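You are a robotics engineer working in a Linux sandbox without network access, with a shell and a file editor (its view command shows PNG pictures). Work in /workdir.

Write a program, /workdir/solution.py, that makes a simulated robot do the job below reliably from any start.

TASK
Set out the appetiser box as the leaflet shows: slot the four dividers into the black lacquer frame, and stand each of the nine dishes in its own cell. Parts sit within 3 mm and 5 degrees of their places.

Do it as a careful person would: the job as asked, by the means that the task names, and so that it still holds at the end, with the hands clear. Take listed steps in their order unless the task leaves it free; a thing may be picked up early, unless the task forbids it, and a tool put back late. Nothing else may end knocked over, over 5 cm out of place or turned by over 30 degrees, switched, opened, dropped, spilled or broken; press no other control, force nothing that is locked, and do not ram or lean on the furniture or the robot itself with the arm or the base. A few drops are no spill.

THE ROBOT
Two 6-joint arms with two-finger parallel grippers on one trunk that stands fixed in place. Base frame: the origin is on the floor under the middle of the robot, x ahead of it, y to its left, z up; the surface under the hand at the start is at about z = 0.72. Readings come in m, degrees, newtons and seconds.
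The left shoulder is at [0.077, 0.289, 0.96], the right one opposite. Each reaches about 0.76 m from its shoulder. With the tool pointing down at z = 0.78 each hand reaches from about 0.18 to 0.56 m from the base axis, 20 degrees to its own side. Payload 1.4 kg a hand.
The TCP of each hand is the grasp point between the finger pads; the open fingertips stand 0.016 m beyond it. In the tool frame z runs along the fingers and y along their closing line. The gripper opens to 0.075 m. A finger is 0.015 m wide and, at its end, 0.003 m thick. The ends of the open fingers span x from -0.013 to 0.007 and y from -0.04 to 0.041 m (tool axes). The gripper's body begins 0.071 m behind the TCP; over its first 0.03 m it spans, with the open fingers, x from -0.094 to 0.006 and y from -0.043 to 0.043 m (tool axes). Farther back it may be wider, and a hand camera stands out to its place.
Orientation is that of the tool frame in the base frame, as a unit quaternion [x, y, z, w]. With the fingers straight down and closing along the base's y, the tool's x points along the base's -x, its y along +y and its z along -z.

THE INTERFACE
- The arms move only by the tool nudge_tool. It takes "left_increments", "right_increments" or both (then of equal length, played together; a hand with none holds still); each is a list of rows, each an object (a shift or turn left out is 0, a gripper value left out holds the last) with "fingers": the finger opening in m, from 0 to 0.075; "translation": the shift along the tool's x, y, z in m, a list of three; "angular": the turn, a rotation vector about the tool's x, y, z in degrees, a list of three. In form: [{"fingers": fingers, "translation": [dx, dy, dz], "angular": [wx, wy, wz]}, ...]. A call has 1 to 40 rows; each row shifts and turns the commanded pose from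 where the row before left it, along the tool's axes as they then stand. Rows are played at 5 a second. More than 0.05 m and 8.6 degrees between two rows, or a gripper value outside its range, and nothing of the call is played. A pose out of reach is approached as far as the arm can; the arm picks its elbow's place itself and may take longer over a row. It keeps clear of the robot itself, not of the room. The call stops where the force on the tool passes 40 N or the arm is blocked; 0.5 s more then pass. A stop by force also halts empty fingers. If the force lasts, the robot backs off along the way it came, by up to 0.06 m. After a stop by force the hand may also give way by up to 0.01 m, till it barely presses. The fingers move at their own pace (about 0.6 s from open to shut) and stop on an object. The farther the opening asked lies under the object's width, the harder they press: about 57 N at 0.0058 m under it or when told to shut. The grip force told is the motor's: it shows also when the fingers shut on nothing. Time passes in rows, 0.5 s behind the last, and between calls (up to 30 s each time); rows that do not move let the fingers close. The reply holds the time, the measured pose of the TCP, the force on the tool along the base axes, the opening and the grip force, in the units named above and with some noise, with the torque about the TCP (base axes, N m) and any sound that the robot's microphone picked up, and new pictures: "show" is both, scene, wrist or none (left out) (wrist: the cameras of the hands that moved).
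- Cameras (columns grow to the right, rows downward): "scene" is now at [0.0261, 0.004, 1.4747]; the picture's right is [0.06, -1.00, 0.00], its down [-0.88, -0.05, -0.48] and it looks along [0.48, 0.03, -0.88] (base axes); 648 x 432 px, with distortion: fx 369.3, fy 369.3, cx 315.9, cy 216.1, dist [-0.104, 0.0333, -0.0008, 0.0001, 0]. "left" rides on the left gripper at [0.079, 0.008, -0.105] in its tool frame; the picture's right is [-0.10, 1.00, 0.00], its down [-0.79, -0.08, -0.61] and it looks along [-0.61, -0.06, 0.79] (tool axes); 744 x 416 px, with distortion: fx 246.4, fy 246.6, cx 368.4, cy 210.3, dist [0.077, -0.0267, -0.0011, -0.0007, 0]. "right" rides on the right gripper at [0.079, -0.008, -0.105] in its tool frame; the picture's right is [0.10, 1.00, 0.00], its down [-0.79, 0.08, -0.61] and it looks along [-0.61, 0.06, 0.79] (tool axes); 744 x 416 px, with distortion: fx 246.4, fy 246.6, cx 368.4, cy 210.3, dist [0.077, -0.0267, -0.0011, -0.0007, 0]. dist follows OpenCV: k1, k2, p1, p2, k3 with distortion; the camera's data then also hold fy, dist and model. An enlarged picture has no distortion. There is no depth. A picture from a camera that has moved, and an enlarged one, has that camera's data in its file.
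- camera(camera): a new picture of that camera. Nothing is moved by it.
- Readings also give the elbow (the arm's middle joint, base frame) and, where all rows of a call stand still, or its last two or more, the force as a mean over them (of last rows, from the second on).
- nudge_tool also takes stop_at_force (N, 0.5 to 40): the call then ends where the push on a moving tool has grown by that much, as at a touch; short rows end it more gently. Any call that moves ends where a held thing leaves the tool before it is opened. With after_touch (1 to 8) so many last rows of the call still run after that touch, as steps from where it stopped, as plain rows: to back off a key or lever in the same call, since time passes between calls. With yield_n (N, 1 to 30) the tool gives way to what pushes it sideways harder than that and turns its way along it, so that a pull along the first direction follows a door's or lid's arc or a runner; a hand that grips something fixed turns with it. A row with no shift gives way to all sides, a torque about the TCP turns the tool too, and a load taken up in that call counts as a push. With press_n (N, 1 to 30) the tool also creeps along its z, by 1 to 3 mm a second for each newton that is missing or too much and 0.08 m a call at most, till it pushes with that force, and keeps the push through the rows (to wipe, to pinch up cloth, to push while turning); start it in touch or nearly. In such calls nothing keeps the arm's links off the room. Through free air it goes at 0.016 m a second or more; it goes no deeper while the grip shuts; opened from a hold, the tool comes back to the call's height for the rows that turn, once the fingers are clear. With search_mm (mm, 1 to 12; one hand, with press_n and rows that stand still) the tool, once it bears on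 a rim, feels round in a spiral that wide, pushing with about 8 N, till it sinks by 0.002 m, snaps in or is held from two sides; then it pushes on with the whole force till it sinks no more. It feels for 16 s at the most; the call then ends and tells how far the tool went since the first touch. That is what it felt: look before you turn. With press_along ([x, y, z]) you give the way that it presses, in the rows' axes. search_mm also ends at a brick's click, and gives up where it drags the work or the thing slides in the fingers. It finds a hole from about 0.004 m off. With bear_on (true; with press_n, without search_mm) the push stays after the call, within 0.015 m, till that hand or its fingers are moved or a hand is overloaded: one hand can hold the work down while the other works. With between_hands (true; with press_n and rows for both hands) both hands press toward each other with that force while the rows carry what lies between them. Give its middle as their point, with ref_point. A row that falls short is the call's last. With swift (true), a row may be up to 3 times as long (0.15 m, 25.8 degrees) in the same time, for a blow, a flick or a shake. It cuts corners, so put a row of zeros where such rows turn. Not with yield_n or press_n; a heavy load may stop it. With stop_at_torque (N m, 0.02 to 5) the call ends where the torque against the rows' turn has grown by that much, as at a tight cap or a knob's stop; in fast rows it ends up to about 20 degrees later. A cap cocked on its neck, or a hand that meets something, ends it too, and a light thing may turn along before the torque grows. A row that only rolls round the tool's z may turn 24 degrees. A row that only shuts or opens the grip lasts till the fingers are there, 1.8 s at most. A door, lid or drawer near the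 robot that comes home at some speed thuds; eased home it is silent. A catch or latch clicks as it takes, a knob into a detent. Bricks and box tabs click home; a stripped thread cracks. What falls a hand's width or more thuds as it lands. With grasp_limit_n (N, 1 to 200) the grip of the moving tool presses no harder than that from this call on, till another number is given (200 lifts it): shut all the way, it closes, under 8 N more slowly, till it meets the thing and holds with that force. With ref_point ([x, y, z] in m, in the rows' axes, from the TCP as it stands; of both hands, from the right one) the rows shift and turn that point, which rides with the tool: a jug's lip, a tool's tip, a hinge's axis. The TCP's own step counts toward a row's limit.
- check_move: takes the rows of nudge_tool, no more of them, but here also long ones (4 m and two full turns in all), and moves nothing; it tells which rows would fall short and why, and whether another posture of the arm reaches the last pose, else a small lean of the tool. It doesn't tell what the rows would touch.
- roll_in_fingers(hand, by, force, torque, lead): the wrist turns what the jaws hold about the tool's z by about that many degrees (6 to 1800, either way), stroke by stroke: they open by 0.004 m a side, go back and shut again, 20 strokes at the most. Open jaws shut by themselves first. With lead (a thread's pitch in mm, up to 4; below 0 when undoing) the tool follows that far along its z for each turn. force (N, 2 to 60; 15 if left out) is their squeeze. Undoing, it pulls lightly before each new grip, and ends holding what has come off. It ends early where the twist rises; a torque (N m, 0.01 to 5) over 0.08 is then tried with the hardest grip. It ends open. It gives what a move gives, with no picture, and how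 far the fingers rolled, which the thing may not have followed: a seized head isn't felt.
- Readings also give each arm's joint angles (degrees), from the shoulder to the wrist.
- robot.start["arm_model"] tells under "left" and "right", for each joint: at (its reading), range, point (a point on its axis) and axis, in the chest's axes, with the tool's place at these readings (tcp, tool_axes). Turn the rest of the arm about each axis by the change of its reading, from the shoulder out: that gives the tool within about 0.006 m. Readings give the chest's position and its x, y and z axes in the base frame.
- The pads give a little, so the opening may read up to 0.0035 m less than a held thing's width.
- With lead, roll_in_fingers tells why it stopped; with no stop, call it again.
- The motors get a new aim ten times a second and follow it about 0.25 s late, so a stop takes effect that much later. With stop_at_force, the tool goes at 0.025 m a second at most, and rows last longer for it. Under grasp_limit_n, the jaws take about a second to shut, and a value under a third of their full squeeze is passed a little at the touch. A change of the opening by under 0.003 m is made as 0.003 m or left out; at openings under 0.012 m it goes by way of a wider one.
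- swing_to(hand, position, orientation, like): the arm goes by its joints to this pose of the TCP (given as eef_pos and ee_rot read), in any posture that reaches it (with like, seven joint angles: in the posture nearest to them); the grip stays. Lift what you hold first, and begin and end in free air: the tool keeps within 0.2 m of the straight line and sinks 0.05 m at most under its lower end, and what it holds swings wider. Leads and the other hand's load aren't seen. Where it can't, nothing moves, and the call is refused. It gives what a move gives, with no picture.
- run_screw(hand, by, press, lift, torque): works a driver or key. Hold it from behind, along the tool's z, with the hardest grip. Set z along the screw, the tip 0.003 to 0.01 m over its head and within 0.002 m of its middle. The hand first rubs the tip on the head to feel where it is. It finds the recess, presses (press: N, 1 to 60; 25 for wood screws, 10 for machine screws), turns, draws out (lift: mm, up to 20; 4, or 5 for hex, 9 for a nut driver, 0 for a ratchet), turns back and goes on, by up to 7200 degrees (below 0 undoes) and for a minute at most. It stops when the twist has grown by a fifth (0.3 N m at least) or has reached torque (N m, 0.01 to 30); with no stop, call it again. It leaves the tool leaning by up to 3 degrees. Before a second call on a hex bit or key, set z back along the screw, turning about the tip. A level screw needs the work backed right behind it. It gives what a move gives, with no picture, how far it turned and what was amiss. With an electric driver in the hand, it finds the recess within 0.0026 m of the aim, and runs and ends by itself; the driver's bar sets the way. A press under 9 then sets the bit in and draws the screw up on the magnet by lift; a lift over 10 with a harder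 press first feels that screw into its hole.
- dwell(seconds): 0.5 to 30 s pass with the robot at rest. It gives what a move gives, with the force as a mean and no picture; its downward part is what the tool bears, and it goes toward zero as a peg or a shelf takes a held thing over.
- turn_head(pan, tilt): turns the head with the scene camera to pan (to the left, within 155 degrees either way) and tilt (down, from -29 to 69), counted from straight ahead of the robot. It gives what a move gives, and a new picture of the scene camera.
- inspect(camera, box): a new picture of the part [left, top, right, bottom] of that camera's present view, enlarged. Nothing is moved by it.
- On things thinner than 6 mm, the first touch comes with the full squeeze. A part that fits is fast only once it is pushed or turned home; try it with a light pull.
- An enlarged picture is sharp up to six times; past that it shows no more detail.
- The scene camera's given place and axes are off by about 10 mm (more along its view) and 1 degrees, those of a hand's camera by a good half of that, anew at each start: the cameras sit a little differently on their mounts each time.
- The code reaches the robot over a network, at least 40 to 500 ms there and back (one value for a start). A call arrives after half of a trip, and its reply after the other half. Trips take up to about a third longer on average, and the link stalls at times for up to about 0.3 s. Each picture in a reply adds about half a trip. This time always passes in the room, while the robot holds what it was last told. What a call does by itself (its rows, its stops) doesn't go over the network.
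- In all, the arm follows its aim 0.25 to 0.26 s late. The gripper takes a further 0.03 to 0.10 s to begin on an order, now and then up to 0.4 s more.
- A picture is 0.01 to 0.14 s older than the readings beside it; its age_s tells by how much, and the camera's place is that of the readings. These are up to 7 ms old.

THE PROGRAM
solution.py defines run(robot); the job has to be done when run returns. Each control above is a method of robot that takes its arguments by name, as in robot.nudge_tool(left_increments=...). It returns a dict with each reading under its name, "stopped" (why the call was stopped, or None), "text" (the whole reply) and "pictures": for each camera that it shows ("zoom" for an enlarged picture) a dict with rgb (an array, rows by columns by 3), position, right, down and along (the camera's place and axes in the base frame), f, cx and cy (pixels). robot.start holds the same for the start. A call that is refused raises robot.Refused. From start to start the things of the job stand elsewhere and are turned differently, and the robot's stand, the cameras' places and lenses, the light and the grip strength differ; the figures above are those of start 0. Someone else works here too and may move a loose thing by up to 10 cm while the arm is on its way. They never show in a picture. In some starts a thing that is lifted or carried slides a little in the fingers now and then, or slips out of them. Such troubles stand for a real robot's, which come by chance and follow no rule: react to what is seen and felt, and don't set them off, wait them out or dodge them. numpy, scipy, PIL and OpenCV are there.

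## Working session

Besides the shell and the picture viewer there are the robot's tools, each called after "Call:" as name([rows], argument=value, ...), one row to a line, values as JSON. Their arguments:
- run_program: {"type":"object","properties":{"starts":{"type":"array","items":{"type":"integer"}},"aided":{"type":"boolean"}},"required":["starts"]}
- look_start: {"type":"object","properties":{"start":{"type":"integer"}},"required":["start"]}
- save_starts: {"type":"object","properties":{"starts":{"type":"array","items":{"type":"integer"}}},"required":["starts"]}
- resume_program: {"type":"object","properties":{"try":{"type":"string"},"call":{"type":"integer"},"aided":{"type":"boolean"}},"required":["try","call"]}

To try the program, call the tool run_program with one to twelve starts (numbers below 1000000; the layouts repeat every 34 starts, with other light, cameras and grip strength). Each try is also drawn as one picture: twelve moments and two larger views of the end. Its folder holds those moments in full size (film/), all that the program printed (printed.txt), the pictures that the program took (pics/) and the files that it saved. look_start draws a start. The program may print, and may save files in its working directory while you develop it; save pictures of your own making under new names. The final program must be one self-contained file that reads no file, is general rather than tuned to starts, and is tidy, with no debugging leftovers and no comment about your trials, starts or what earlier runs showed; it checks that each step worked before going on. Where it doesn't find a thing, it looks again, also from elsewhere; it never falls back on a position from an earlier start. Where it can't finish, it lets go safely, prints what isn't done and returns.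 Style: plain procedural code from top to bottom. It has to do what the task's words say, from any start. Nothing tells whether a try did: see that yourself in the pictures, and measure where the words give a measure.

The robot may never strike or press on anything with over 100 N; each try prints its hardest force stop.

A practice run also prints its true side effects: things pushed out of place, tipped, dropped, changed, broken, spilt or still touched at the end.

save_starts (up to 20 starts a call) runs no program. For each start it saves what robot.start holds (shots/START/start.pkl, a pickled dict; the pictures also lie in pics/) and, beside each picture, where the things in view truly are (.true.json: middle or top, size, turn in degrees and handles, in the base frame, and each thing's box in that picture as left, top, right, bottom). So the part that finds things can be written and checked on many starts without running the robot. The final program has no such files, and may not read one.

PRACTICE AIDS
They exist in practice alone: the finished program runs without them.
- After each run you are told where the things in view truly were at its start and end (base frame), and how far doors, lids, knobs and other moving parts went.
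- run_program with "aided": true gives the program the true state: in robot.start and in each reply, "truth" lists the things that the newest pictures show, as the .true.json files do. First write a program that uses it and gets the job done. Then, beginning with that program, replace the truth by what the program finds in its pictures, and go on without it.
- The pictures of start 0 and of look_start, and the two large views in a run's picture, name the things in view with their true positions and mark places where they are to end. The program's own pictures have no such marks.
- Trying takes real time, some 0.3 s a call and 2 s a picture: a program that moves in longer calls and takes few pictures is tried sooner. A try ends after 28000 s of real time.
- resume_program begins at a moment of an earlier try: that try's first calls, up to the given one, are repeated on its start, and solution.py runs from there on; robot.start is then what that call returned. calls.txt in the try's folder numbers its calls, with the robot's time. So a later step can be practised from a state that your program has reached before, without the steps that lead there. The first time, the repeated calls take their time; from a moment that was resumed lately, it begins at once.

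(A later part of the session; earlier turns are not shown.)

```bash
cd /workdir && cat dev/p3_see.py dev/p4_things.py
```

```text
# ---------------------------------------------------------------- pictures

EDGE_BIAS = 0.5  # pixels by which blur may move all edges of a picture outward or inward


def make_view(picture, camera):
    axes = Rotation.from_matrix(np.array([picture["right"], picture["down"], picture["along"]]).T)
    return SimpleNamespace(
        camera=camera, pose=pose(picture["position"], axes.as_matrix()), rgb=picture["rgb"],
        tone=cv2.GaussianBlur(np.sqrt(picture["rgb"].astype(np.float32) + 4), (0, 0), 0.7),
        focal=np.array([picture["f"], picture.get("fy", picture["f"])]),
        centre=np.array([picture["cx"], picture["cy"]]), dist=picture.get("dist"),
        size=np.array(picture["rgb"].shape[1::-1]), hidden=np.zeros(picture["rgb"].shape[:2], np.uint8))


def project(view, points):
    """Pixels of points that are given in the camera's axes."""
    xy = points[..., :2] / np.maximum(points[..., 2:], 1e-3)
    if view.dist is not None:
        k1, k2, p1, p2 = view.dist[:4]
        x, y = np.clip(xy[..., 0], -2, 2), np.clip(xy[..., 1], -2, 2)
        r2 = np.minimum(x * x + y * y, 3.2)
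        xy = xy * (1 + k1 * r2 + k2 * r2 * r2)[..., None] + np.stack(
            [2 * p1 * x * y + p2 * (r2 + 2 * x * x), p1 * (r2 + 2 * y * y) + 2 * p2 * x * y], -1)
    return xy * view.focal + view.centre


def sample(image, pixels):
    pixels = pixels.astype(np.float32)
    return cv2.remap(image, pixels[..., 0], pixels[..., 1], cv2.INTER_LINEAR, borderMode=cv2.BORDER_REPLICATE)


def is_clear(view, pixels):
    inside = (pixels > 2).all(-1) & (pixels < view.size - 3).all(-1)
    column, row = np.moveaxis(np.clip(np.round(pixels), 0, view.size - 1).astype(int), -1, 0)
    return inside & (view.hidden[row, column] == 0)


def hide(view, points, margin):
    """Marks the convex hull of points (camera's axes) as covered."""
    pixels = np.clip(project(view, points[points[:, 2] > 0.01]), -5000, 5000)
    if len(pixels) > 2:
        hull = cv2.convexHull(np.round(pixels).astype(np.int32))
        cv2.fillConvexPoly(view.hidden, hull, 1)
        cv2.polylines(view.hidden, [hull], True, 1, int(2 * margin + 1))


def edge(start, end, count, tint=(0, 0, 0)):
    """Points on a straight edge, each with the edge's direction and its tint.

    The tint is the colour mix that rises across the edge, from its left to its right as the eye
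    sees it; with none, any change of colour counts.
    """
    start, end = np.array(start, float), np.array(end, float)
    points = start + ((np.arange(count) + 0.5) / count)[:, None] * (end - start)
    return np.hstack([points, np.tile(np.r_[(end - start) / norm(end - start), tint], (count, 1))])


def box_outline(low, high, eye, spacing, tint):
    """The silhouette of a box, anticlockwise as the eye sees it."""
    middle, half = np.add(low, high) / 2, np.subtract(high, low) / 2
    faces = [(normal, (eye - middle) @ normal > half @ np.abs(normal)) for normal in np.r_[np.eye(3), -np.eye(3)]]
    edges = []
    for front in [normal for normal, seen in faces if seen]:
        for back in [normal for normal, seen in faces if not seen and normal @ front == 0]:
            centre, reach = middle + (front + back) * half, np.cross(front, back) * (half - 0.0004)
            edges.append(edge(centre - reach, centre + reach, max(8, int(2 * norm(reach) / spacing)), tint))
    return np.vstack(edges)


def edge_profiles(view, T, edges, span):
    """For each model point in view: the contrast along its normal, and how the pose shifts it there."""
    pixels = project(view, apply(T, edges[:, :3]))
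    usable = (apply(T, edges[:, :3])[:, 2] > 0.02) & is_clear(view, pixels)
    (points, along, tints), pixels = np.hsplit(edges[usable], 3), pixels[usable]
    steps = np.arange(-span, span + 0.01, 0.25 if span < 8 else 0.5)
    if not len(points):
        return steps, np.zeros((0, len(steps))), np.zeros((0, 6))
    tangent = project(view, apply(T, points + 1e-5 * along)) - pixels
    normal = tangent[:, ::-1] * [-1, 1] / (norm(tangent, axis=1, keepdims=True) + 1e-12)
    slope = np.stack([((project(view, apply(T @ twist(1e-6 * e), points)) - pixels) * normal).sum(1) / 1e-6
                      for e in np.eye(6)], 1)
    line = pixels[:, None] + steps[None, :, None] * normal[:, None]
    change = sample(view.tone, line + normal[:, None]) - sample(view.tone, line - normal[:, None])
    contrast = np.where(tints.any(1)[:, None], np.maximum((change * tints[:, None]).sum(2), 0), norm(change, axis=2) / 1.5)
    return steps, contrast * is_clear(view, line), slope


def search_edges(view, T, edges, cov, span):
    """Coarse stage: the likeliest pose near T, by drawing poses in ever narrower rounds."""
    steps, contrast, slope = edge_profiles(view, T, edges, span)
    if len(slope) < 8:
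        return T
    strength = np.tanh(contrast / 3.5).astype(np.float32)
    random, prior = np.random.default_rng(0), inv(cov)
    mean, width = np.zeros(6), cov
    for blur in span * np.array([0.16, 0.11, 0.08, 0.05, 0.035, 0.025]):
        soft = cv2.GaussianBlur(strength, (0, 1), max(blur, 0.6) / (steps[1] - steps[0]))
        draws = random.multivariate_normal(mean, width, 1500, check_valid="ignore")
        index = np.round((draws @ slope.T + span) / (steps[1] - steps[0])).astype(int)
        score = (soft[np.arange(len(slope)), np.clip(index, 0, len(steps) - 1)].sum(1) / (soft.max() + 1e-6)
                 - 0.5 * ((draws @ prior) * draws).sum(1))
        best = draws[np.argsort(-score)[:50]]
        mean, width = best.mean(0), 1.3 * np.cov(best.T) + 1e-5 * cov
    return T @ twist(mean)


def refine_edges(views, T, guess, cov, outline):
    """Fine stage: robust least squares from T on the nearest edges."""
    prior = np.eye(6 + len(views)) / EDGE_BIAS**2
    prior[:6, :6] = inv(cov)
    for span in (6, 3, 2):
        offsets, trust, rows = [], [], []
        for view, own in zip(views, np.eye(len(views))):
            steps, contrast, slope = edge_profiles(view, T, outline(inv(T)[:3, 3]), span)
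            peak = np.clip((contrast * np.exp(-0.5 * (steps / span) ** 2)).argmax(1), 1, len(steps) - 2)
            before, top, after = (contrast[np.arange(len(peak)), peak + i] for i in (-1, 0, 1))
            vertex = np.clip(0.5 * (before - after) / np.minimum(before - 2 * top + after, -1e-6), -2, 2)
            offsets.append(steps[peak] + 0.25 * vertex)
            trust.append(np.tanh(top / 1.5) ** 2 * (top > 0.35))
            rows.append(np.hstack([slope, np.tile(own, (len(slope), 1))]))
        offsets, trust, slope = np.concatenate(offsets), np.concatenate(trust), np.vstack(rows)
        drift, change = np.r_[untwist(inv(guess) @ T), np.zeros(len(views))], np.zeros(len(prior))
        for round_ in range(8):
            miss = offsets - slope @ change
            weights = trust / (1 + (miss / max(0.5, span / 2 / (round_ + 1))) ** 2) ** 2 / 0.6**2
            weight = slope.T @ (slope * weights[:, None])
            change = np.linalg.solve(weight + prior, slope.T @ (weights * offsets) - prior @ drift)
        T = T @ twist(change[:6])
    weight = weight[:6, :6] - weight[:6, 6:] @ inv((weight + prior)[6:, 6:]) @ weight[6:, :6]
    found = int(((np.abs(miss) < 0.8) & (trust > 0.1)).sum())
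    drift = untwist(inv(guess) @ T)
    return SimpleNamespace(pose=T, weight=weight / max(1, found / 60), found=found, share=found / max(len(miss), 1),
                           merit=found - 0.5 * drift @ prior[:6, :6] @ drift)


def fit_edges(views, guess, cov, outline, spans=(45, 18)):
    """Fits the pose of a thing in the camera's axes to pictures taken from one place.

    outline(eye) gives the thing's visible edges. The result holds the pose, the weight of the
    evidence for it, and how many of the edge points in view were found where the pose puts them.
    """
    def search(T, first):
        for span in spans[first:]:
            T = search_edges(views[0], T, outline(inv(T)[:3, 3]), cov * (span / spans[0]) ** 2, span)
        return refine_edges(views, T, guess, cov, outline)

    fits = [search(guess, first) for first in range(len(spans) + 1)]
    if max(fits, key=lambda fit: fit.merit).share < 0.65:
        draws = np.random.default_rng(0).multivariate_normal(np.zeros(6), cov / 2, 6, check_valid="ignore")
        fits += [search(guess @ twist(draw), 0) for draw in np.r_[draws, -draws]]
    return max(fits, key=lambda fit: fit.merit)


# ---------------------------------------------------------------- the fingers and the frame in pictures

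GOLD, NOT_GOLD = (1.0, 0.3, -1.3), (0.0, 0.4, 0.6)
BAR_ON_BLACK = {"red": (-1.0, 0.2, 0.0), "pale": (-0.4, -0.4, -0.2)}
DISH_HULL = np.array([[radius * np.cos(angle), radius * np.sin(angle), height] for angle in np.arange(12) * np.pi / 6
                      for radius, height in ((0.022, 0.0), (0.029, 0.02), (0.029, 0.042))])
FINGER_CORNERS = np.array([  # in the tool's axes, y counted outward from the pad
    [0.0056, 0.0, 0.0160], [0.0071, 0.0026, 0.0158], [0.0106, 0.0055, -0.0164], [0.0133, 0.0197, -0.0580],
    [0.0137, 0.0, -0.0664], [-0.0049, 0.0, 0.0174], [-0.0422, 0.0, -0.0383], [0.0137, 0.0260, -0.0664]])


def finger_corners(width, side):
    return (FINGER_CORNERS + [0, width / 2, 0]) * [1, side, 1]


def finger_outline(width):
    edges = []
    for side in (-1, 1):
        corners = finger_corners(width, side)
        for a, b, count in ((0, 1, 3), (1, 2, 14), (2, 3, 16), (0, 4, 14), (5, 6, 24)):
            edges.append(edge(corners[a], corners[a] + 0.85 * (corners[b] - corners[a]), count))
    return np.vstack(edges)


def box_corners(low, high):
    return np.array([[x, y, z] for x in (low[0], high[0]) for y in (low[1], high[1]) for z in (low[2], high[2])])


def hide_grippers(bot, view):
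    room = inv(true_camera(bot, bot.state, view))
    for hand in SIDE:
        tool = inv(camera_on_tool(bot, bot.state, hand)) if hand == view.camera else room @ tool_now(bot, hand)
        margin = (3.5 if hand == view.camera else 2.0) * view.focal[0] / 246
        for side in (-1, 1):
            corners = finger_corners(opening(bot, hand), side)
            hide(view, apply(tool, corners[[0, 1, 2, 4, 5, 6]]), margin)
            hide(view, apply(tool, corners[[2, 3, 4, 6, 7]]), margin)
        if hand == view.camera:
            hide(view, apply(tool, box_corners([-0.03, -0.075, -0.12], [0.015, 0.075, -0.062])), margin)
        else:
            hide(view, apply(tool, box_corners([-0.094, -0.045, -0.2], [0.015, 0.045, -0.066])), margin)
            hide(view, apply(tool, box_corners([0.0, -0.02, -0.135], [0.1, 0.02, -0.095])), margin)


def look(bot, camera, box=None):
    """A new picture, enlarged if a box is given, with the grippers masked."""
    if box is None:
        view = make_view(bot.robot.camera(camera=camera)["pictures"][camera], camera)
        bot.lens[camera] = view
    else:
        view = make_view(bot.robot.inspect(camera=camera, box=[int(v) for v in box])["pictures"]["zoom"], camera)
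    hide_grippers(bot, view)
    if camera in SIDE:
        travel = norm(untwist(inv(bot.last_look[camera]) @ view.pose) * [1, 1, 1, 0.2, 0.2, 0.2])
        loosen(bot, PLAY[camera], PLAY_SIZE, keep=0.2 + 0.8 * np.exp(-travel / 0.03))
        bot.last_look[camera] = view.pose
    return view


def look_at(bot, camera, points, margin=12):
    """A picture enlarged on some points of the room."""
    lens = bot.lens[camera]
    view = lens if camera == "scene" else SimpleNamespace(
        camera=camera, pose=read_pose(bot.reply, camera) @ bot.mount[camera])
    pixels = np.clip(project(lens, apply(inv(true_camera(bot, bot.state, view)), points)), 0, lens.size)
    low, high = pixels.min(0) - margin, pixels.max(0) + margin
    size = np.clip(((high - low) / lens.size).max(), 0.2, 1.0) * lens.size
    corner = np.clip((low + high - size) / 2, 0, lens.size - size)
    return look(bot, camera, np.r_[corner, corner + size])


def calibrate_fingers(bot, view):
    """Learns from the open fingers in the picture how the camera sits on the hand."""
    hand = view.camera

    def predict(state):
        return inv(camera_on_tool(bot, state, hand))

    bare = SimpleNamespace(**{**vars(view), "hidden": np.zeros_like(view.hidden)})
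    guess, H = slopes(predict, bot.state)
    fit = fit_edges([bare], guess, H @ bot.cov @ H.T + spread(0.001, 0.2),
                    lambda eye: finger_outline(opening(bot, hand)), (30, 10))
    if fit.share > 0.8:
        learn(bot, predict, fit)
    return fit.share > 0.8


def see(bot, views, place, outline, least, slack=None, spans=(45, 18)):
    """Fits a thing whose pose is place(state), and learns from it if enough of its edges are there.

    least is the count and the share of edge points that must be found. slack names a part of the
    state and how far it may have jumped since the last look.
    """
    def predict(state):
        return inv(true_camera(bot, state, views[0])) @ place(state)

    def surprise(cov):
        miss = untwist(inv(guess) @ fit.pose)
        return np.sqrt(miss @ inv(cov + inv(fit.weight + inv(spread(1.0, 90)))) @ miss)

    guess, H = slopes(predict, bot.state)
    expected, jump = H @ bot.cov @ H.T + spread(0.0003, 0.1), np.zeros_like(bot.cov)
    fit = fit_edges(views, guess, 2 * expected, outline, spans)
    if slack is not None:
        jump[slack[0], slack[0]] = np.diag(np.square(slack[1]))
        wide = fit_edges(views, guess, 2 * expected + H @ jump @ H.T, outline, spans)
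        fit = wide if wide.found > 1.15 * fit.found else fit
    debug(views, fit, outline, (surprise(expected), surprise(expected + H @ jump @ H.T)), guess, expected, H @ jump @ H.T, spans)
    if fit.found < least[0] or fit.share < least[1] or surprise(expected + H @ jump @ H.T) > 6.5:
        return False
    if surprise(expected) > 4.0:
        bot.cov += jump
    learn(bot, predict, fit)
    return True


def frame_outline(eye, seated):
    """The walls with their gold line, and the far upper edge of each divider that is in.

    Seen at a grazing angle a wall mirrors the table, and only its upper edge shows.
    """
    edges = []
    for quarter in range(4):
        turn = turned(90 * quarter)
        facing = (eye @ turn[:, 0] - FRAME_HALF) / eye[2]
        lines = [(FRAME_HALF, FRAME_TOP, 30 if facing > 0.33 else 70, 1, NOT_GOLD)]
        if facing < 0:
            lines += [(FRAME_INNER, FRAME_TOP, 20, 1, NOT_GOLD)]
        if facing > 0.2:
            lines += [(FRAME_HALF, GOLD_LINE[1], 30, 1, GOLD), (FRAME_HALF, GOLD_LINE[0], 30, -1, GOLD)]
        if facing > 0.33:
            lines += [(FRAME_HALF, FRAME_FOOT, 60, 1, NOT_GOLD)]
        for half, height, count, way, tint in lines:
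            ends = np.array([[half, end * way * (half - 0.003), height] for end in (-1, 1)])
            edges.append(edge(*(ends @ turn.T), count, tint))
    for colour, turn, offset in seated:
        far = np.sign(offset - eye @ turned(turn)[:, 1])
        ends = np.array([[end * far, offset + far * BAR_THICK / 2, FRAME_TOP] for end in (0.105, -0.105)])
        edges.append(edge(*(ends @ turned(turn).T), 70, BAR_ON_BLACK[colour]))
    return np.vstack(edges)


def frame_corners(bot):
    return apply(on_table(bot.state[FRAME]), box_corners([-0.12, -0.12, 0], [0.12, 0.12, 0.05]))


def see_frame(bot, views, carried=None, share=0.5):
    """Locates the frame by what the dishes, a carried one too, leave in sight of it."""
    room = inv(true_camera(bot, bot.state, views[0]))
    dishes = [on_table(np.r_[spot, 0], foot_height(bot, spot)) for spot in bot.dishes.values()]
    views = [SimpleNamespace(**{**vars(view), "hidden": view.hidden.copy()}) for view in views]
    for view in views:
        for T in dishes + ([] if carried is None else [carried]):
            hide(view, apply(room @ T, DISH_HULL), 1)
    return see(bot, views, lambda state: on_table(state[FRAME]), lambda eye: frame_outline(eye, bot.seated),
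               (60, share), (FRAME, (0.004, 0.004, 0.03)))
```

```bash
cd /workdir && cat dev/p5_bars.py dev/p6_survey.py
```

```text
# ---------------------------------------------------------------- the dividers

# Each slot is a colour, the turn of the divider in the frame and how far to its left the groove lies.
SLOTS = [("red", -90, GROOVE), ("red", -90, -GROOVE), ("pale", 0, -GROOVE), ("pale", 0, GROOVE)]
BAR_TINT = {"red": (-1.0, 0.7, 0.3), "pale": (-0.2, -0.4, -0.4)}
RACK_FOOT, RACK_SLOT = 0.004, 0.004
WALL = FRAME_TOP - FRAME_FLOOR
BAR_GRIP = tool_pose([0.052, 0.0, 0.025], tilt=6)
TOE_BOX = {"left": (230, 0, 478, 139), "right": (258, 0, 506, 139)}
BAR_SLIDE = np.array([0.008, 0.0001, 0.004, 0.001, 0.07, 0.001])


def bar_outline(eye, colour, foot=0.0):
    """A divider's origin is the middle of the lower edge of the end under the camera, its toe."""
    return box_outline([0, -BAR_THICK / 2, foot], [2 * BAR_HALF, BAR_THICK / 2, BAR_HEIGHT], eye, 0.002, BAR_TINT[colour])


def bar_top(eye, colour):
    edges = bar_outline(eye, colour)
    return edges[(edges[:, 2] > BAR_HEIGHT - 1e-4) & (np.abs(edges[:, 3]) > 0.9)]


def see_racked_bar(bot, hand, colour):
    views = [look(bot, hand), look(bot, hand, TOE_BOX[hand])]
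    calibrate_fingers(bot, views[0])
    if not see(bot, views, lambda state: on_table(state[TARGET], RACK_FOOT),
               lambda eye: bar_outline(eye, colour, RACK_SLOT), (60, 0.5)):
        raise Trouble(f"the {colour} divider is not where it was")


def see_held_bar(bot, hand, views, colour, whole=True):
    """Once its ends are down between the walls, only the divider's upper edge tells where it is."""
    reading, outline = read_pose(bot.reply, hand), bar_outline if whole else bar_top
    return see(bot, views, lambda state: true_tool(state, hand, reading) @ in_hand(bot, state),
               lambda eye: outline(eye, colour), (25 if whole else 15, 0.4), (HELD, BAR_SLIDE * [whole, 1, 1, 1, 1, 1]), (60, 20))


def holds_bar(bot):
    return bot.bar_hand is not None and 0.0015 < opening(bot, bot.bar_hand) < 0.008


def check_bar_held(bot):
    if not holds_bar(bot):
        raise Trouble("the divider is not in the fingers")


def close_on_bar(bot, hand, bar):
    seen = inv(bar) @ tool_now(bot, hand)
    bot.grasp = inv(tool_pose([seen[0, 3], 0.0, seen[2, 3]], tilt=tool_angles(seen)[1]))
    assume(bot, HELD, 0.0, [0.001, 0.0003, 0.001, 0.005, 0.007, 0.004])
    bot.bar_hand = hand
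    grip(bot, hand, 0.0, grasp_limit_n=200)
    check_bar_held(bot)


def take_bar(bot, hand, colour, middle):
    assume(bot, TARGET, np.r_[apply(on_table(middle), [-BAR_HALF, 0, 0])[:2], middle[2]], [0.007, 0.006, 0.025])
    travel(bot, hand, shifted(on_table(bot.state[TARGET], RACK_FOOT) @ BAR_GRIP, 0.07 * UP), 0.04)
    for height in (0.03, 0.0):
        move(bot, hand, shifted(on_table(bot.state[TARGET], RACK_FOOT) @ BAR_GRIP, height * UP), step=0.01)
        see_racked_bar(bot, hand, colour)
    bar = bot.bar_from = on_table(bot.state[TARGET], RACK_FOOT)
    close_on_bar(bot, hand, bar)
    carry(bot, hand, shifted(bar, 0.012 * UP), shifted(bar, 0.065 * UP), step=0.01)
    check_bar_held(bot)


def seat_pose(state, slot):
    _, turn, offset = slot
    return on_table(state[FRAME]) @ pose(rotation=turned(turn)) @ pose([-BAR_HALF, offset, FRAME_FLOOR])


def steer_bar(bot, hand, seat, *places, step=0.01):
    """A place is the toe's x, y and z from its seat, and the divider's yaw, tilt and roll."""
    carry(bot, hand, *[seat @ pose(p[:3], turned(*p[3:])) for p in places], step=step)
    check_bar_held(bot)


def watch_frame(bot, hand):
    """Puts the idle hand where its camera sees the frame from the side."""
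    yaw = -65 * SIDE[hand]
    centre = on_table(bot.state[FRAME], 0.225)[:3, 3]
    travel(bot, hand, tool_pose(centre - 0.235 * turned(yaw)[:, 0], yaw, 33), 0.075)


def side_view(bot, hand):
    view = look_at(bot, hand, frame_corners(bot))
    if not see_frame(bot, [view]):
        raise Trouble("the frame is not where it was")
    return view


def measure_bar(bot, hand, slot, in_air=False):
    """The place of the held divider, from both hands' cameras."""
    own = [look(bot, hand, TOE_BOX[hand]), look(bot, hand)]
    see_frame(bot, own[::-1])
    side = side_view(bot, OTHER[hand])
    bot.cov[HELD, HELD] += np.diag(np.square(BAR_SLIDE * [in_air, 1, 1, 1, 1, 1])) / 100
    seen = [see_held_bar(bot, hand, views, slot[0], in_air) for views in ([side], own)]
    if not any(seen):
        raise Trouble("the held divider can't be made out")
    T = inv(seat_pose(bot.state, slot)) @ held_now(bot, hand)
    place = np.r_[T[:3, 3], tool_angles(T @ pose(rotation=FINGERS_DOWN))]
    note('   bar', mm(place), 'held', mm(np.r_[bot.state[HELD][:3], np.degrees(bot.state[HELD][3:])]), [int(x) for x in seen + [in_air]], bot.reply[hand + '_ft_force'])
    return place


def feel_in(bot, hand, seat, start, end, swing, rock=0.0):
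    """Eases the divider from one place to another, swinging to and fro and rocked so that its low corner leads."""
    phase = np.linspace(0, 4 * np.pi, 38)
    places = np.linspace(start, end, len(phase)) + np.outer(np.sin(phase), swing)
    places[:-1, 5] -= rock * np.cos(phase[:-1])
    steer_bar(bot, hand, seat, *places)


def rack_bar(bot, hand):
    """Stands the held divider back where it was taken from and lets go."""
    travel(bot, hand, shifted(bot.bar_from, 0.03 * UP) @ inv(in_hand(bot, bot.state)))
    feel_in(bot, hand, bot.bar_from, [0, 0, 0.008, 0, 2, 0], [0, 0, -0.003, 0, 0, 0], [0, 0.003, 0, 0, 0, 0])
    grip(bot, hand, 0.024)
    bot.bar_hand = None
    rise(bot, hand)


def let_go_of_bar(bot, hand, slot, home):
    """Opens the fingers and tells whether the divider sits. If not, it is gripped anew as it lies."""
    def lying(state):
        return seat_pose(state, slot) @ twist(state[HELD])

    held = inv(seat_pose(bot.state, slot)) @ held_now(bot, hand)
    grip(bot, hand, 0.02)
    side = side_view(bot, OTHER[hand])
    assume(bot, HELD, 0.0 if home else [0, 0, held[2, 3] / 2, 0, -0.075, 0], [0.0005, 0.0003, 0.008, 0.01, 0.05, 0.001 if home else 0.01])
    seen = see(bot, [side], lying, lambda eye: bar_top(eye, slot[0]), (30, 0.5), None, (40, 15))
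    ends = apply(twist(bot.state[HELD]), [[0, 0, 0], [2 * BAR_HALF, 0, 0]])[:, 2]
    note('   home', seen, (1000 * ends).round(1), bot.reply[hand + '_ft_force'])
    if seen and ends.max() < 0.0055:
        return True
    move(bot, hand, lying(bot.state) @ BAR_GRIP, step=0.005)
    close_on_bar(bot, hand, lying(bot.state))
    return False


def insert_bar(bot, hand, slot):
    """The toe sideways into its groove, the other end down into its own, then home; tells whether it sits."""
    def seat(trim=0.0):
        return seat_pose(bot.state, slot) @ pose([0, trim, 0])

    depth, trim = WALL - 0.009, 0.0
    steer_bar(bot, hand, seat(), [0.01, 0, depth + 0.05, 0, 10, 0], [0.01, 0, depth + 0.02, 0, 10, 0], step=0.03)
    measure_bar(bot, hand, slot, True)
    for size in (0.003, 0.0045, 0.006, 0.0075):
        steer_bar(bot, hand, seat(trim), [0.01, 0, depth, 0, 10, 0], step=0.004)
        feel_in(bot, hand, seat(trim), [0.004, 0, depth, 0, 10, 0], [-0.003, 0, depth, 0, 10, 0], [0, size, 0, 0, 0, 0])
        place = measure_bar(bot, hand, slot)
        if place[0] < 0.0028:
            break
        trim -= 0.5 * np.clip(place[1], -0.005, 0.005)
    else:
        return False
    steer_bar(bot, hand, seat(trim), [-0.004, 0, depth, 0, 7, 0], [-0.004, 0, depth, 0, 4, 0], step=0.002)
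    for size, tilt, push in ((1.2, 3.0, 0.005), (1.7, 1.5, 0.007), (2.2, 1.5, 0.009)):
        feel_in(bot, hand, seat(trim), [-push, 0, depth, 0, tilt, 0], [-push, 0, depth, 0, -0.5, 0], [0, 0, 0, size, 0, 0], 4)
        place = measure_bar(bot, hand, slot)
        if place[2] + 2 * BAR_HALF * max(0, np.sin(np.radians(place[4]))) < WALL - 0.004:
            break
    else:
        return let_go_of_bar(bot, hand, slot, False)
    for _ in range(2):
        feel_in(bot, hand, seat(), [0, 0, 0.012, 0, 0, 0], [0, 0, -0.003, 0, -0.5, 0], [0.003, 0, 0, 0, 0, 0])
        if let_go_of_bar(bot, hand, slot, True):
            return True
    return False


def set_bar(bot, slot):
    """One hand, as a rule the left on the rack's side, sets a divider while the other one watches."""
    colour, turn, offset = slot
    hand = bot.bar_hand or "left"
    if hand == "right" and turn:
        slot = colour, -turn, -offset
    watch_frame(bot, OTHER[hand])
    side_view(bot, OTHER[hand])
    if bot.bar_hand is None:
        if not bot.bars[colour]:
            raise Trouble(f"no {colour} divider is to be seen in the rack")
        take_bar(bot, hand, colour, min(bot.bars[colour], key=lambda middle: middle[1]))
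    for _ in range(4):
        if insert_bar(bot, hand, slot):
            bot.seated.append(slot)
            bot.bar_hand = None
            return
        carry(bot, hand, shifted(held_now(bot, hand), 0.035 * UP), step=0.005)
    raise Trouble(f"the {colour} divider won't go into its grooves")


# ---------------------------------------------------------------- finding things on the table

CELL = 0.002
GRID = np.stack(np.meshgrid(np.arange(0.10, 0.90, CELL), np.arange(-0.68, 0.68, CELL), indexing="ij"), -1)
SHADE_RED_YELLOW = np.array([[1 / 3, 1 / 3, 1 / 3], [1, -1, 0], [0.5, 0.5, -1]])
DISH_COLOURS = {  # lightness, redness and yellowness of the food, then of the bowl; in the leaflet's order
    "edamame": (-0.58, -0.47, 0.43, -0.23, -0.10, -0.10),
    "tofu": (0.22, -0.08, -0.12, -0.90, -0.20, -0.55),
    "pumpkin": (-0.72, 0.36, 1.18, -1.15, -0.22, 0.33),
    "black bean": (-1.33, 0.06, -0.07, -0.77, 0.13, 0.71),
    "radish": (0.18, -0.04, -0.12, -0.83, 0.41, 0.21),
    "roe": (-0.81, 0.86, 0.90, -1.38, 0.51, 0.40),
    "omelette": (-0.39, 0.14, 0.88, -1.18, 0.31, 0.47),
    "cucumber": (-0.12, -0.19, 0.17, -0.63, 0.19, 0.01),
    "plum": (-0.76, 0.73, 0.11, -0.85, -0.50, -0.38)}
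BAR_ON_CORK = {"red": [(0, 4, -2)], "pale": [(5, 0, 0), (0, -6, -3)]}  # mixes of those in which a divider stands out


def top_view(bot, view, height):
    """The picture laid onto a level plane over the table, in log colours less the table's own."""
    points = apply(inv(true_camera(bot, bot.state, view)), np.dstack([GRID, np.full(GRID.shape[:2], TABLE + height)]))
    pixels = project(view, points)
    valid = is_clear(view, pixels) & (norm(points[..., :2], axis=2) < 1.75 * points[..., 2])
    colours = sample(np.log(view.rgb.astype(np.float32) + 10), pixels)
    middle = valid & (np.abs(GRID - [0.55, 0]) < [0.24, 0.56]).all(2)
    bright = colours[middle] if middle.any() else colours[0]
    bright = bright[bright.sum(1) >= np.percentile(bright.sum(1), 35)]
    return (colours - np.median(bright, 0)) * valid[..., None], valid


def peaks(score, least, apart):
    """Grid indices of the local maxima, best first."""
    size = 2 * int(apart / CELL) + 1
    found = np.argwhere((score > least) & (score == cv2.dilate(score, np.ones((size, size)))))
    return tuple(found[np.argsort(-score[tuple(found.T)])].T)


def ring_mean(image, inner, outer):
    reach = int(outer / CELL) + 1
    radius = CELL * np.hypot(*np.mgrid[-reach:reach + 1, -reach:reach + 1])
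    ring = np.float32((radius >= inner) & (radius <= outer))
    return cv2.filter2D(np.float32(image), -1, ring / ring.sum())


def strip_means(image, turn, length, width, offsets):
    """For each place, the means over turned strips that lie at offsets (along, across) from it."""
    axes, reach = turned(turn)[:2, :2], int(length / 2 / CELL) + 3
    local = CELL * np.moveaxis(np.mgrid[-reach:reach + 1, -reach:reach + 1], 0, -1) @ axes
    strip = np.clip(([length / 2, width / 2] - np.abs(local)) / CELL + 0.5, 0, 1).prod(2)
    mean = cv2.filter2D(np.float32(image), -1, strip / strip.sum())
    return [cv2.warpAffine(mean, np.c_[np.eye(2), -(axes @ offset)[::-1] / CELL], mean.shape[::-1]) for offset in offsets]


def roundness(colours):
    """For each place, how well the colour edges around it follow a dish's rim: 1 at best, 0 by chance."""
    gx, gy = (cv2.Sobel(colours, -1, *order, scale=1 / 8) for order in ((0, 1), (1, 0)))
    energy = (gx * gx + gy * gy).sum(2) + 0.06**2
    x, y = CELL * np.mgrid[-15:16, -15:16]
    ring = np.exp(-0.5 * ((np.hypot(x, y) - 0.0235) / 0.0025) ** 2 + 2j * np.arctan2(y, x))
    ring /= np.abs(ring).sum()
    return (cv2.filter2D((gx * gx - gy * gy).sum(2) / energy, -1, ring.real)
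            + cv2.filter2D(2 * (gx * gy).sum(2) / energy, -1, ring.imag))


def colour_distance(seen, colours):
    """In standard deviations, allowing for shade and its warmth, for contrast and for how much of the bowl shows."""
    colours = np.array(colours)
    ways = np.array([2 * (0.3, 0, 0), 2 * (-0.1, 0.04, 0.1), 0.12 * colours, 0.2 * colours * [0, 0, 0, 0, 1, 1]])
    cov = ways.T @ ways + np.diag(np.square([0.10, 0.04, 0.06, 0.14, 0.05, 0.07]))
    return np.sqrt((((seen - colours) @ inv(cov)) * (seen - colours)).sum(1))


def find_dishes(bot, view, foot=0.0):
    """The dishes that the picture shows: for each name, where it stands and how sure that is."""
    colours, valid = top_view(bot, view, foot + DISH_RIM)
    round_ = roundness(colours) * (ring_mean(valid, 0, 0.028) > 0.8)
    spots = peaks(round_, 0.3, 0.024)
    seen = np.hstack([ring_mean(colours, *ring)[spots] @ SHADE_RED_YELLOW.T for ring in ((0, 0.014), (0.019, 0.025))])
    sure = np.array([12 * round_[spots] - colour_distance(seen, c) for c in DISH_COLOURS.values()])
    names = list(DISH_COLOURS)
    return {names[i]: (GRID[spots][j], sure[i, j])
            for i, j in zip(*linear_sum_assignment(-np.maximum(sure, 0))) if sure[i, j] > 1.4}


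def find_frame(bot, view):
    """The x, y and turn of the dark square, or None."""
    colours, valid = top_view(bot, view, FRAME_TOP / 2)
    dark = np.clip(-colours.mean(2) - 0.5, 0, 1) + 0.5 * ~valid
    turns, scores = np.arange(-45, 45, 3), []
    for turn in turns:
        sides = []
        for wall in (turn, turn + 90):
            a, b, c, d = strip_means(dark, wall, 0.21, 0.014, [(0, -0.138), (0, -0.104), (0, 0.104), (0, 0.138)])
            sides += [b - a, c - d]
        scores.append(np.mean(sides, 0) + np.min(sides, 0))
    turn, *spot = np.unravel_index(np.argmax(scores), np.shape(scores))
    return np.r_[GRID[tuple(spot)], np.radians(turns[turn])] if np.max(scores) > 0.7 else None


def find_bars(bot, view, colour):
    """The x, y and turn of the middle of each divider of that colour that stands in the cork rack."""
    colours = top_view(bot, view, BAR_HEIGHT)[0] @ SHADE_RED_YELLOW.T
    turns, scores = np.arange(-12, 13, 2), []
    for turn in turns:
        strips = [strip_means(colours @ mix, turn, 0.02, 0.004, [(0, 0), (0, 0.012), (0, -0.012)]) for mix in BAR_ON_CORK[colour]]
        ridge = np.clip(np.min([line - np.maximum(left, right) for line, left, right in strips], 0), 0, 1)
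        whole, = strip_means(ridge, turn, 2 * BAR_HALF, 0.002, [(0, 0)])
        ahead, behind = strip_means(ridge, turn, 0.03, 0.002, [(BAR_HALF + 0.02, 0), (-BAR_HALF - 0.02, 0)])
        scores.append(whole - 0.25 * (ahead + behind))
    score, turn, bars = np.max(scores, 0), turns[np.argmax(scores, 0)], []
    score *= gaps(flat(GRID.reshape(-1, 2)), frame_prism(bot.state[FRAME])).reshape(score.shape) > 0
    for spot in zip(*peaks(score, 0.7, 0.02)):
        if all(np.abs((GRID[spot] - bar[:2]) @ turned(turn[spot])[:2, :2] / [0.22, 0.04]).max() > 1 for bar in bars):
            bars.append(np.r_[GRID[spot], np.radians(turn[spot])])
    return bars


def find_table_edge(bot, view, nearest):
    """How far ahead the table begins: the first long edge on this side of the nearest thing on it."""
    colours = top_view(bot, view, 0.0)[0][:, np.abs(GRID[0, :, 1]) < 0.4]
    contrast = np.median(norm(colours[8:] - colours[:-8], axis=2), axis=1)
    edges = GRID[:-8, 0, 0][(contrast > 0.6) & (GRID[:-8, 0, 0] < nearest)]
    return edges.max() if len(edges) else nearest


def find_bare_table(bot, view):
    """For each place, whether the picture shows that a dish would stand on bare table there."""
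    colours, valid = top_view(bot, view, 0.0)
    bare = valid & (np.abs(cv2.blur(colours, (3, 3)) @ SHADE_RED_YELLOW.T) < [0.7, 0.15, 0.25]).all(2)
    return ring_mean(bare, 0, 0.04) > 0.99
```

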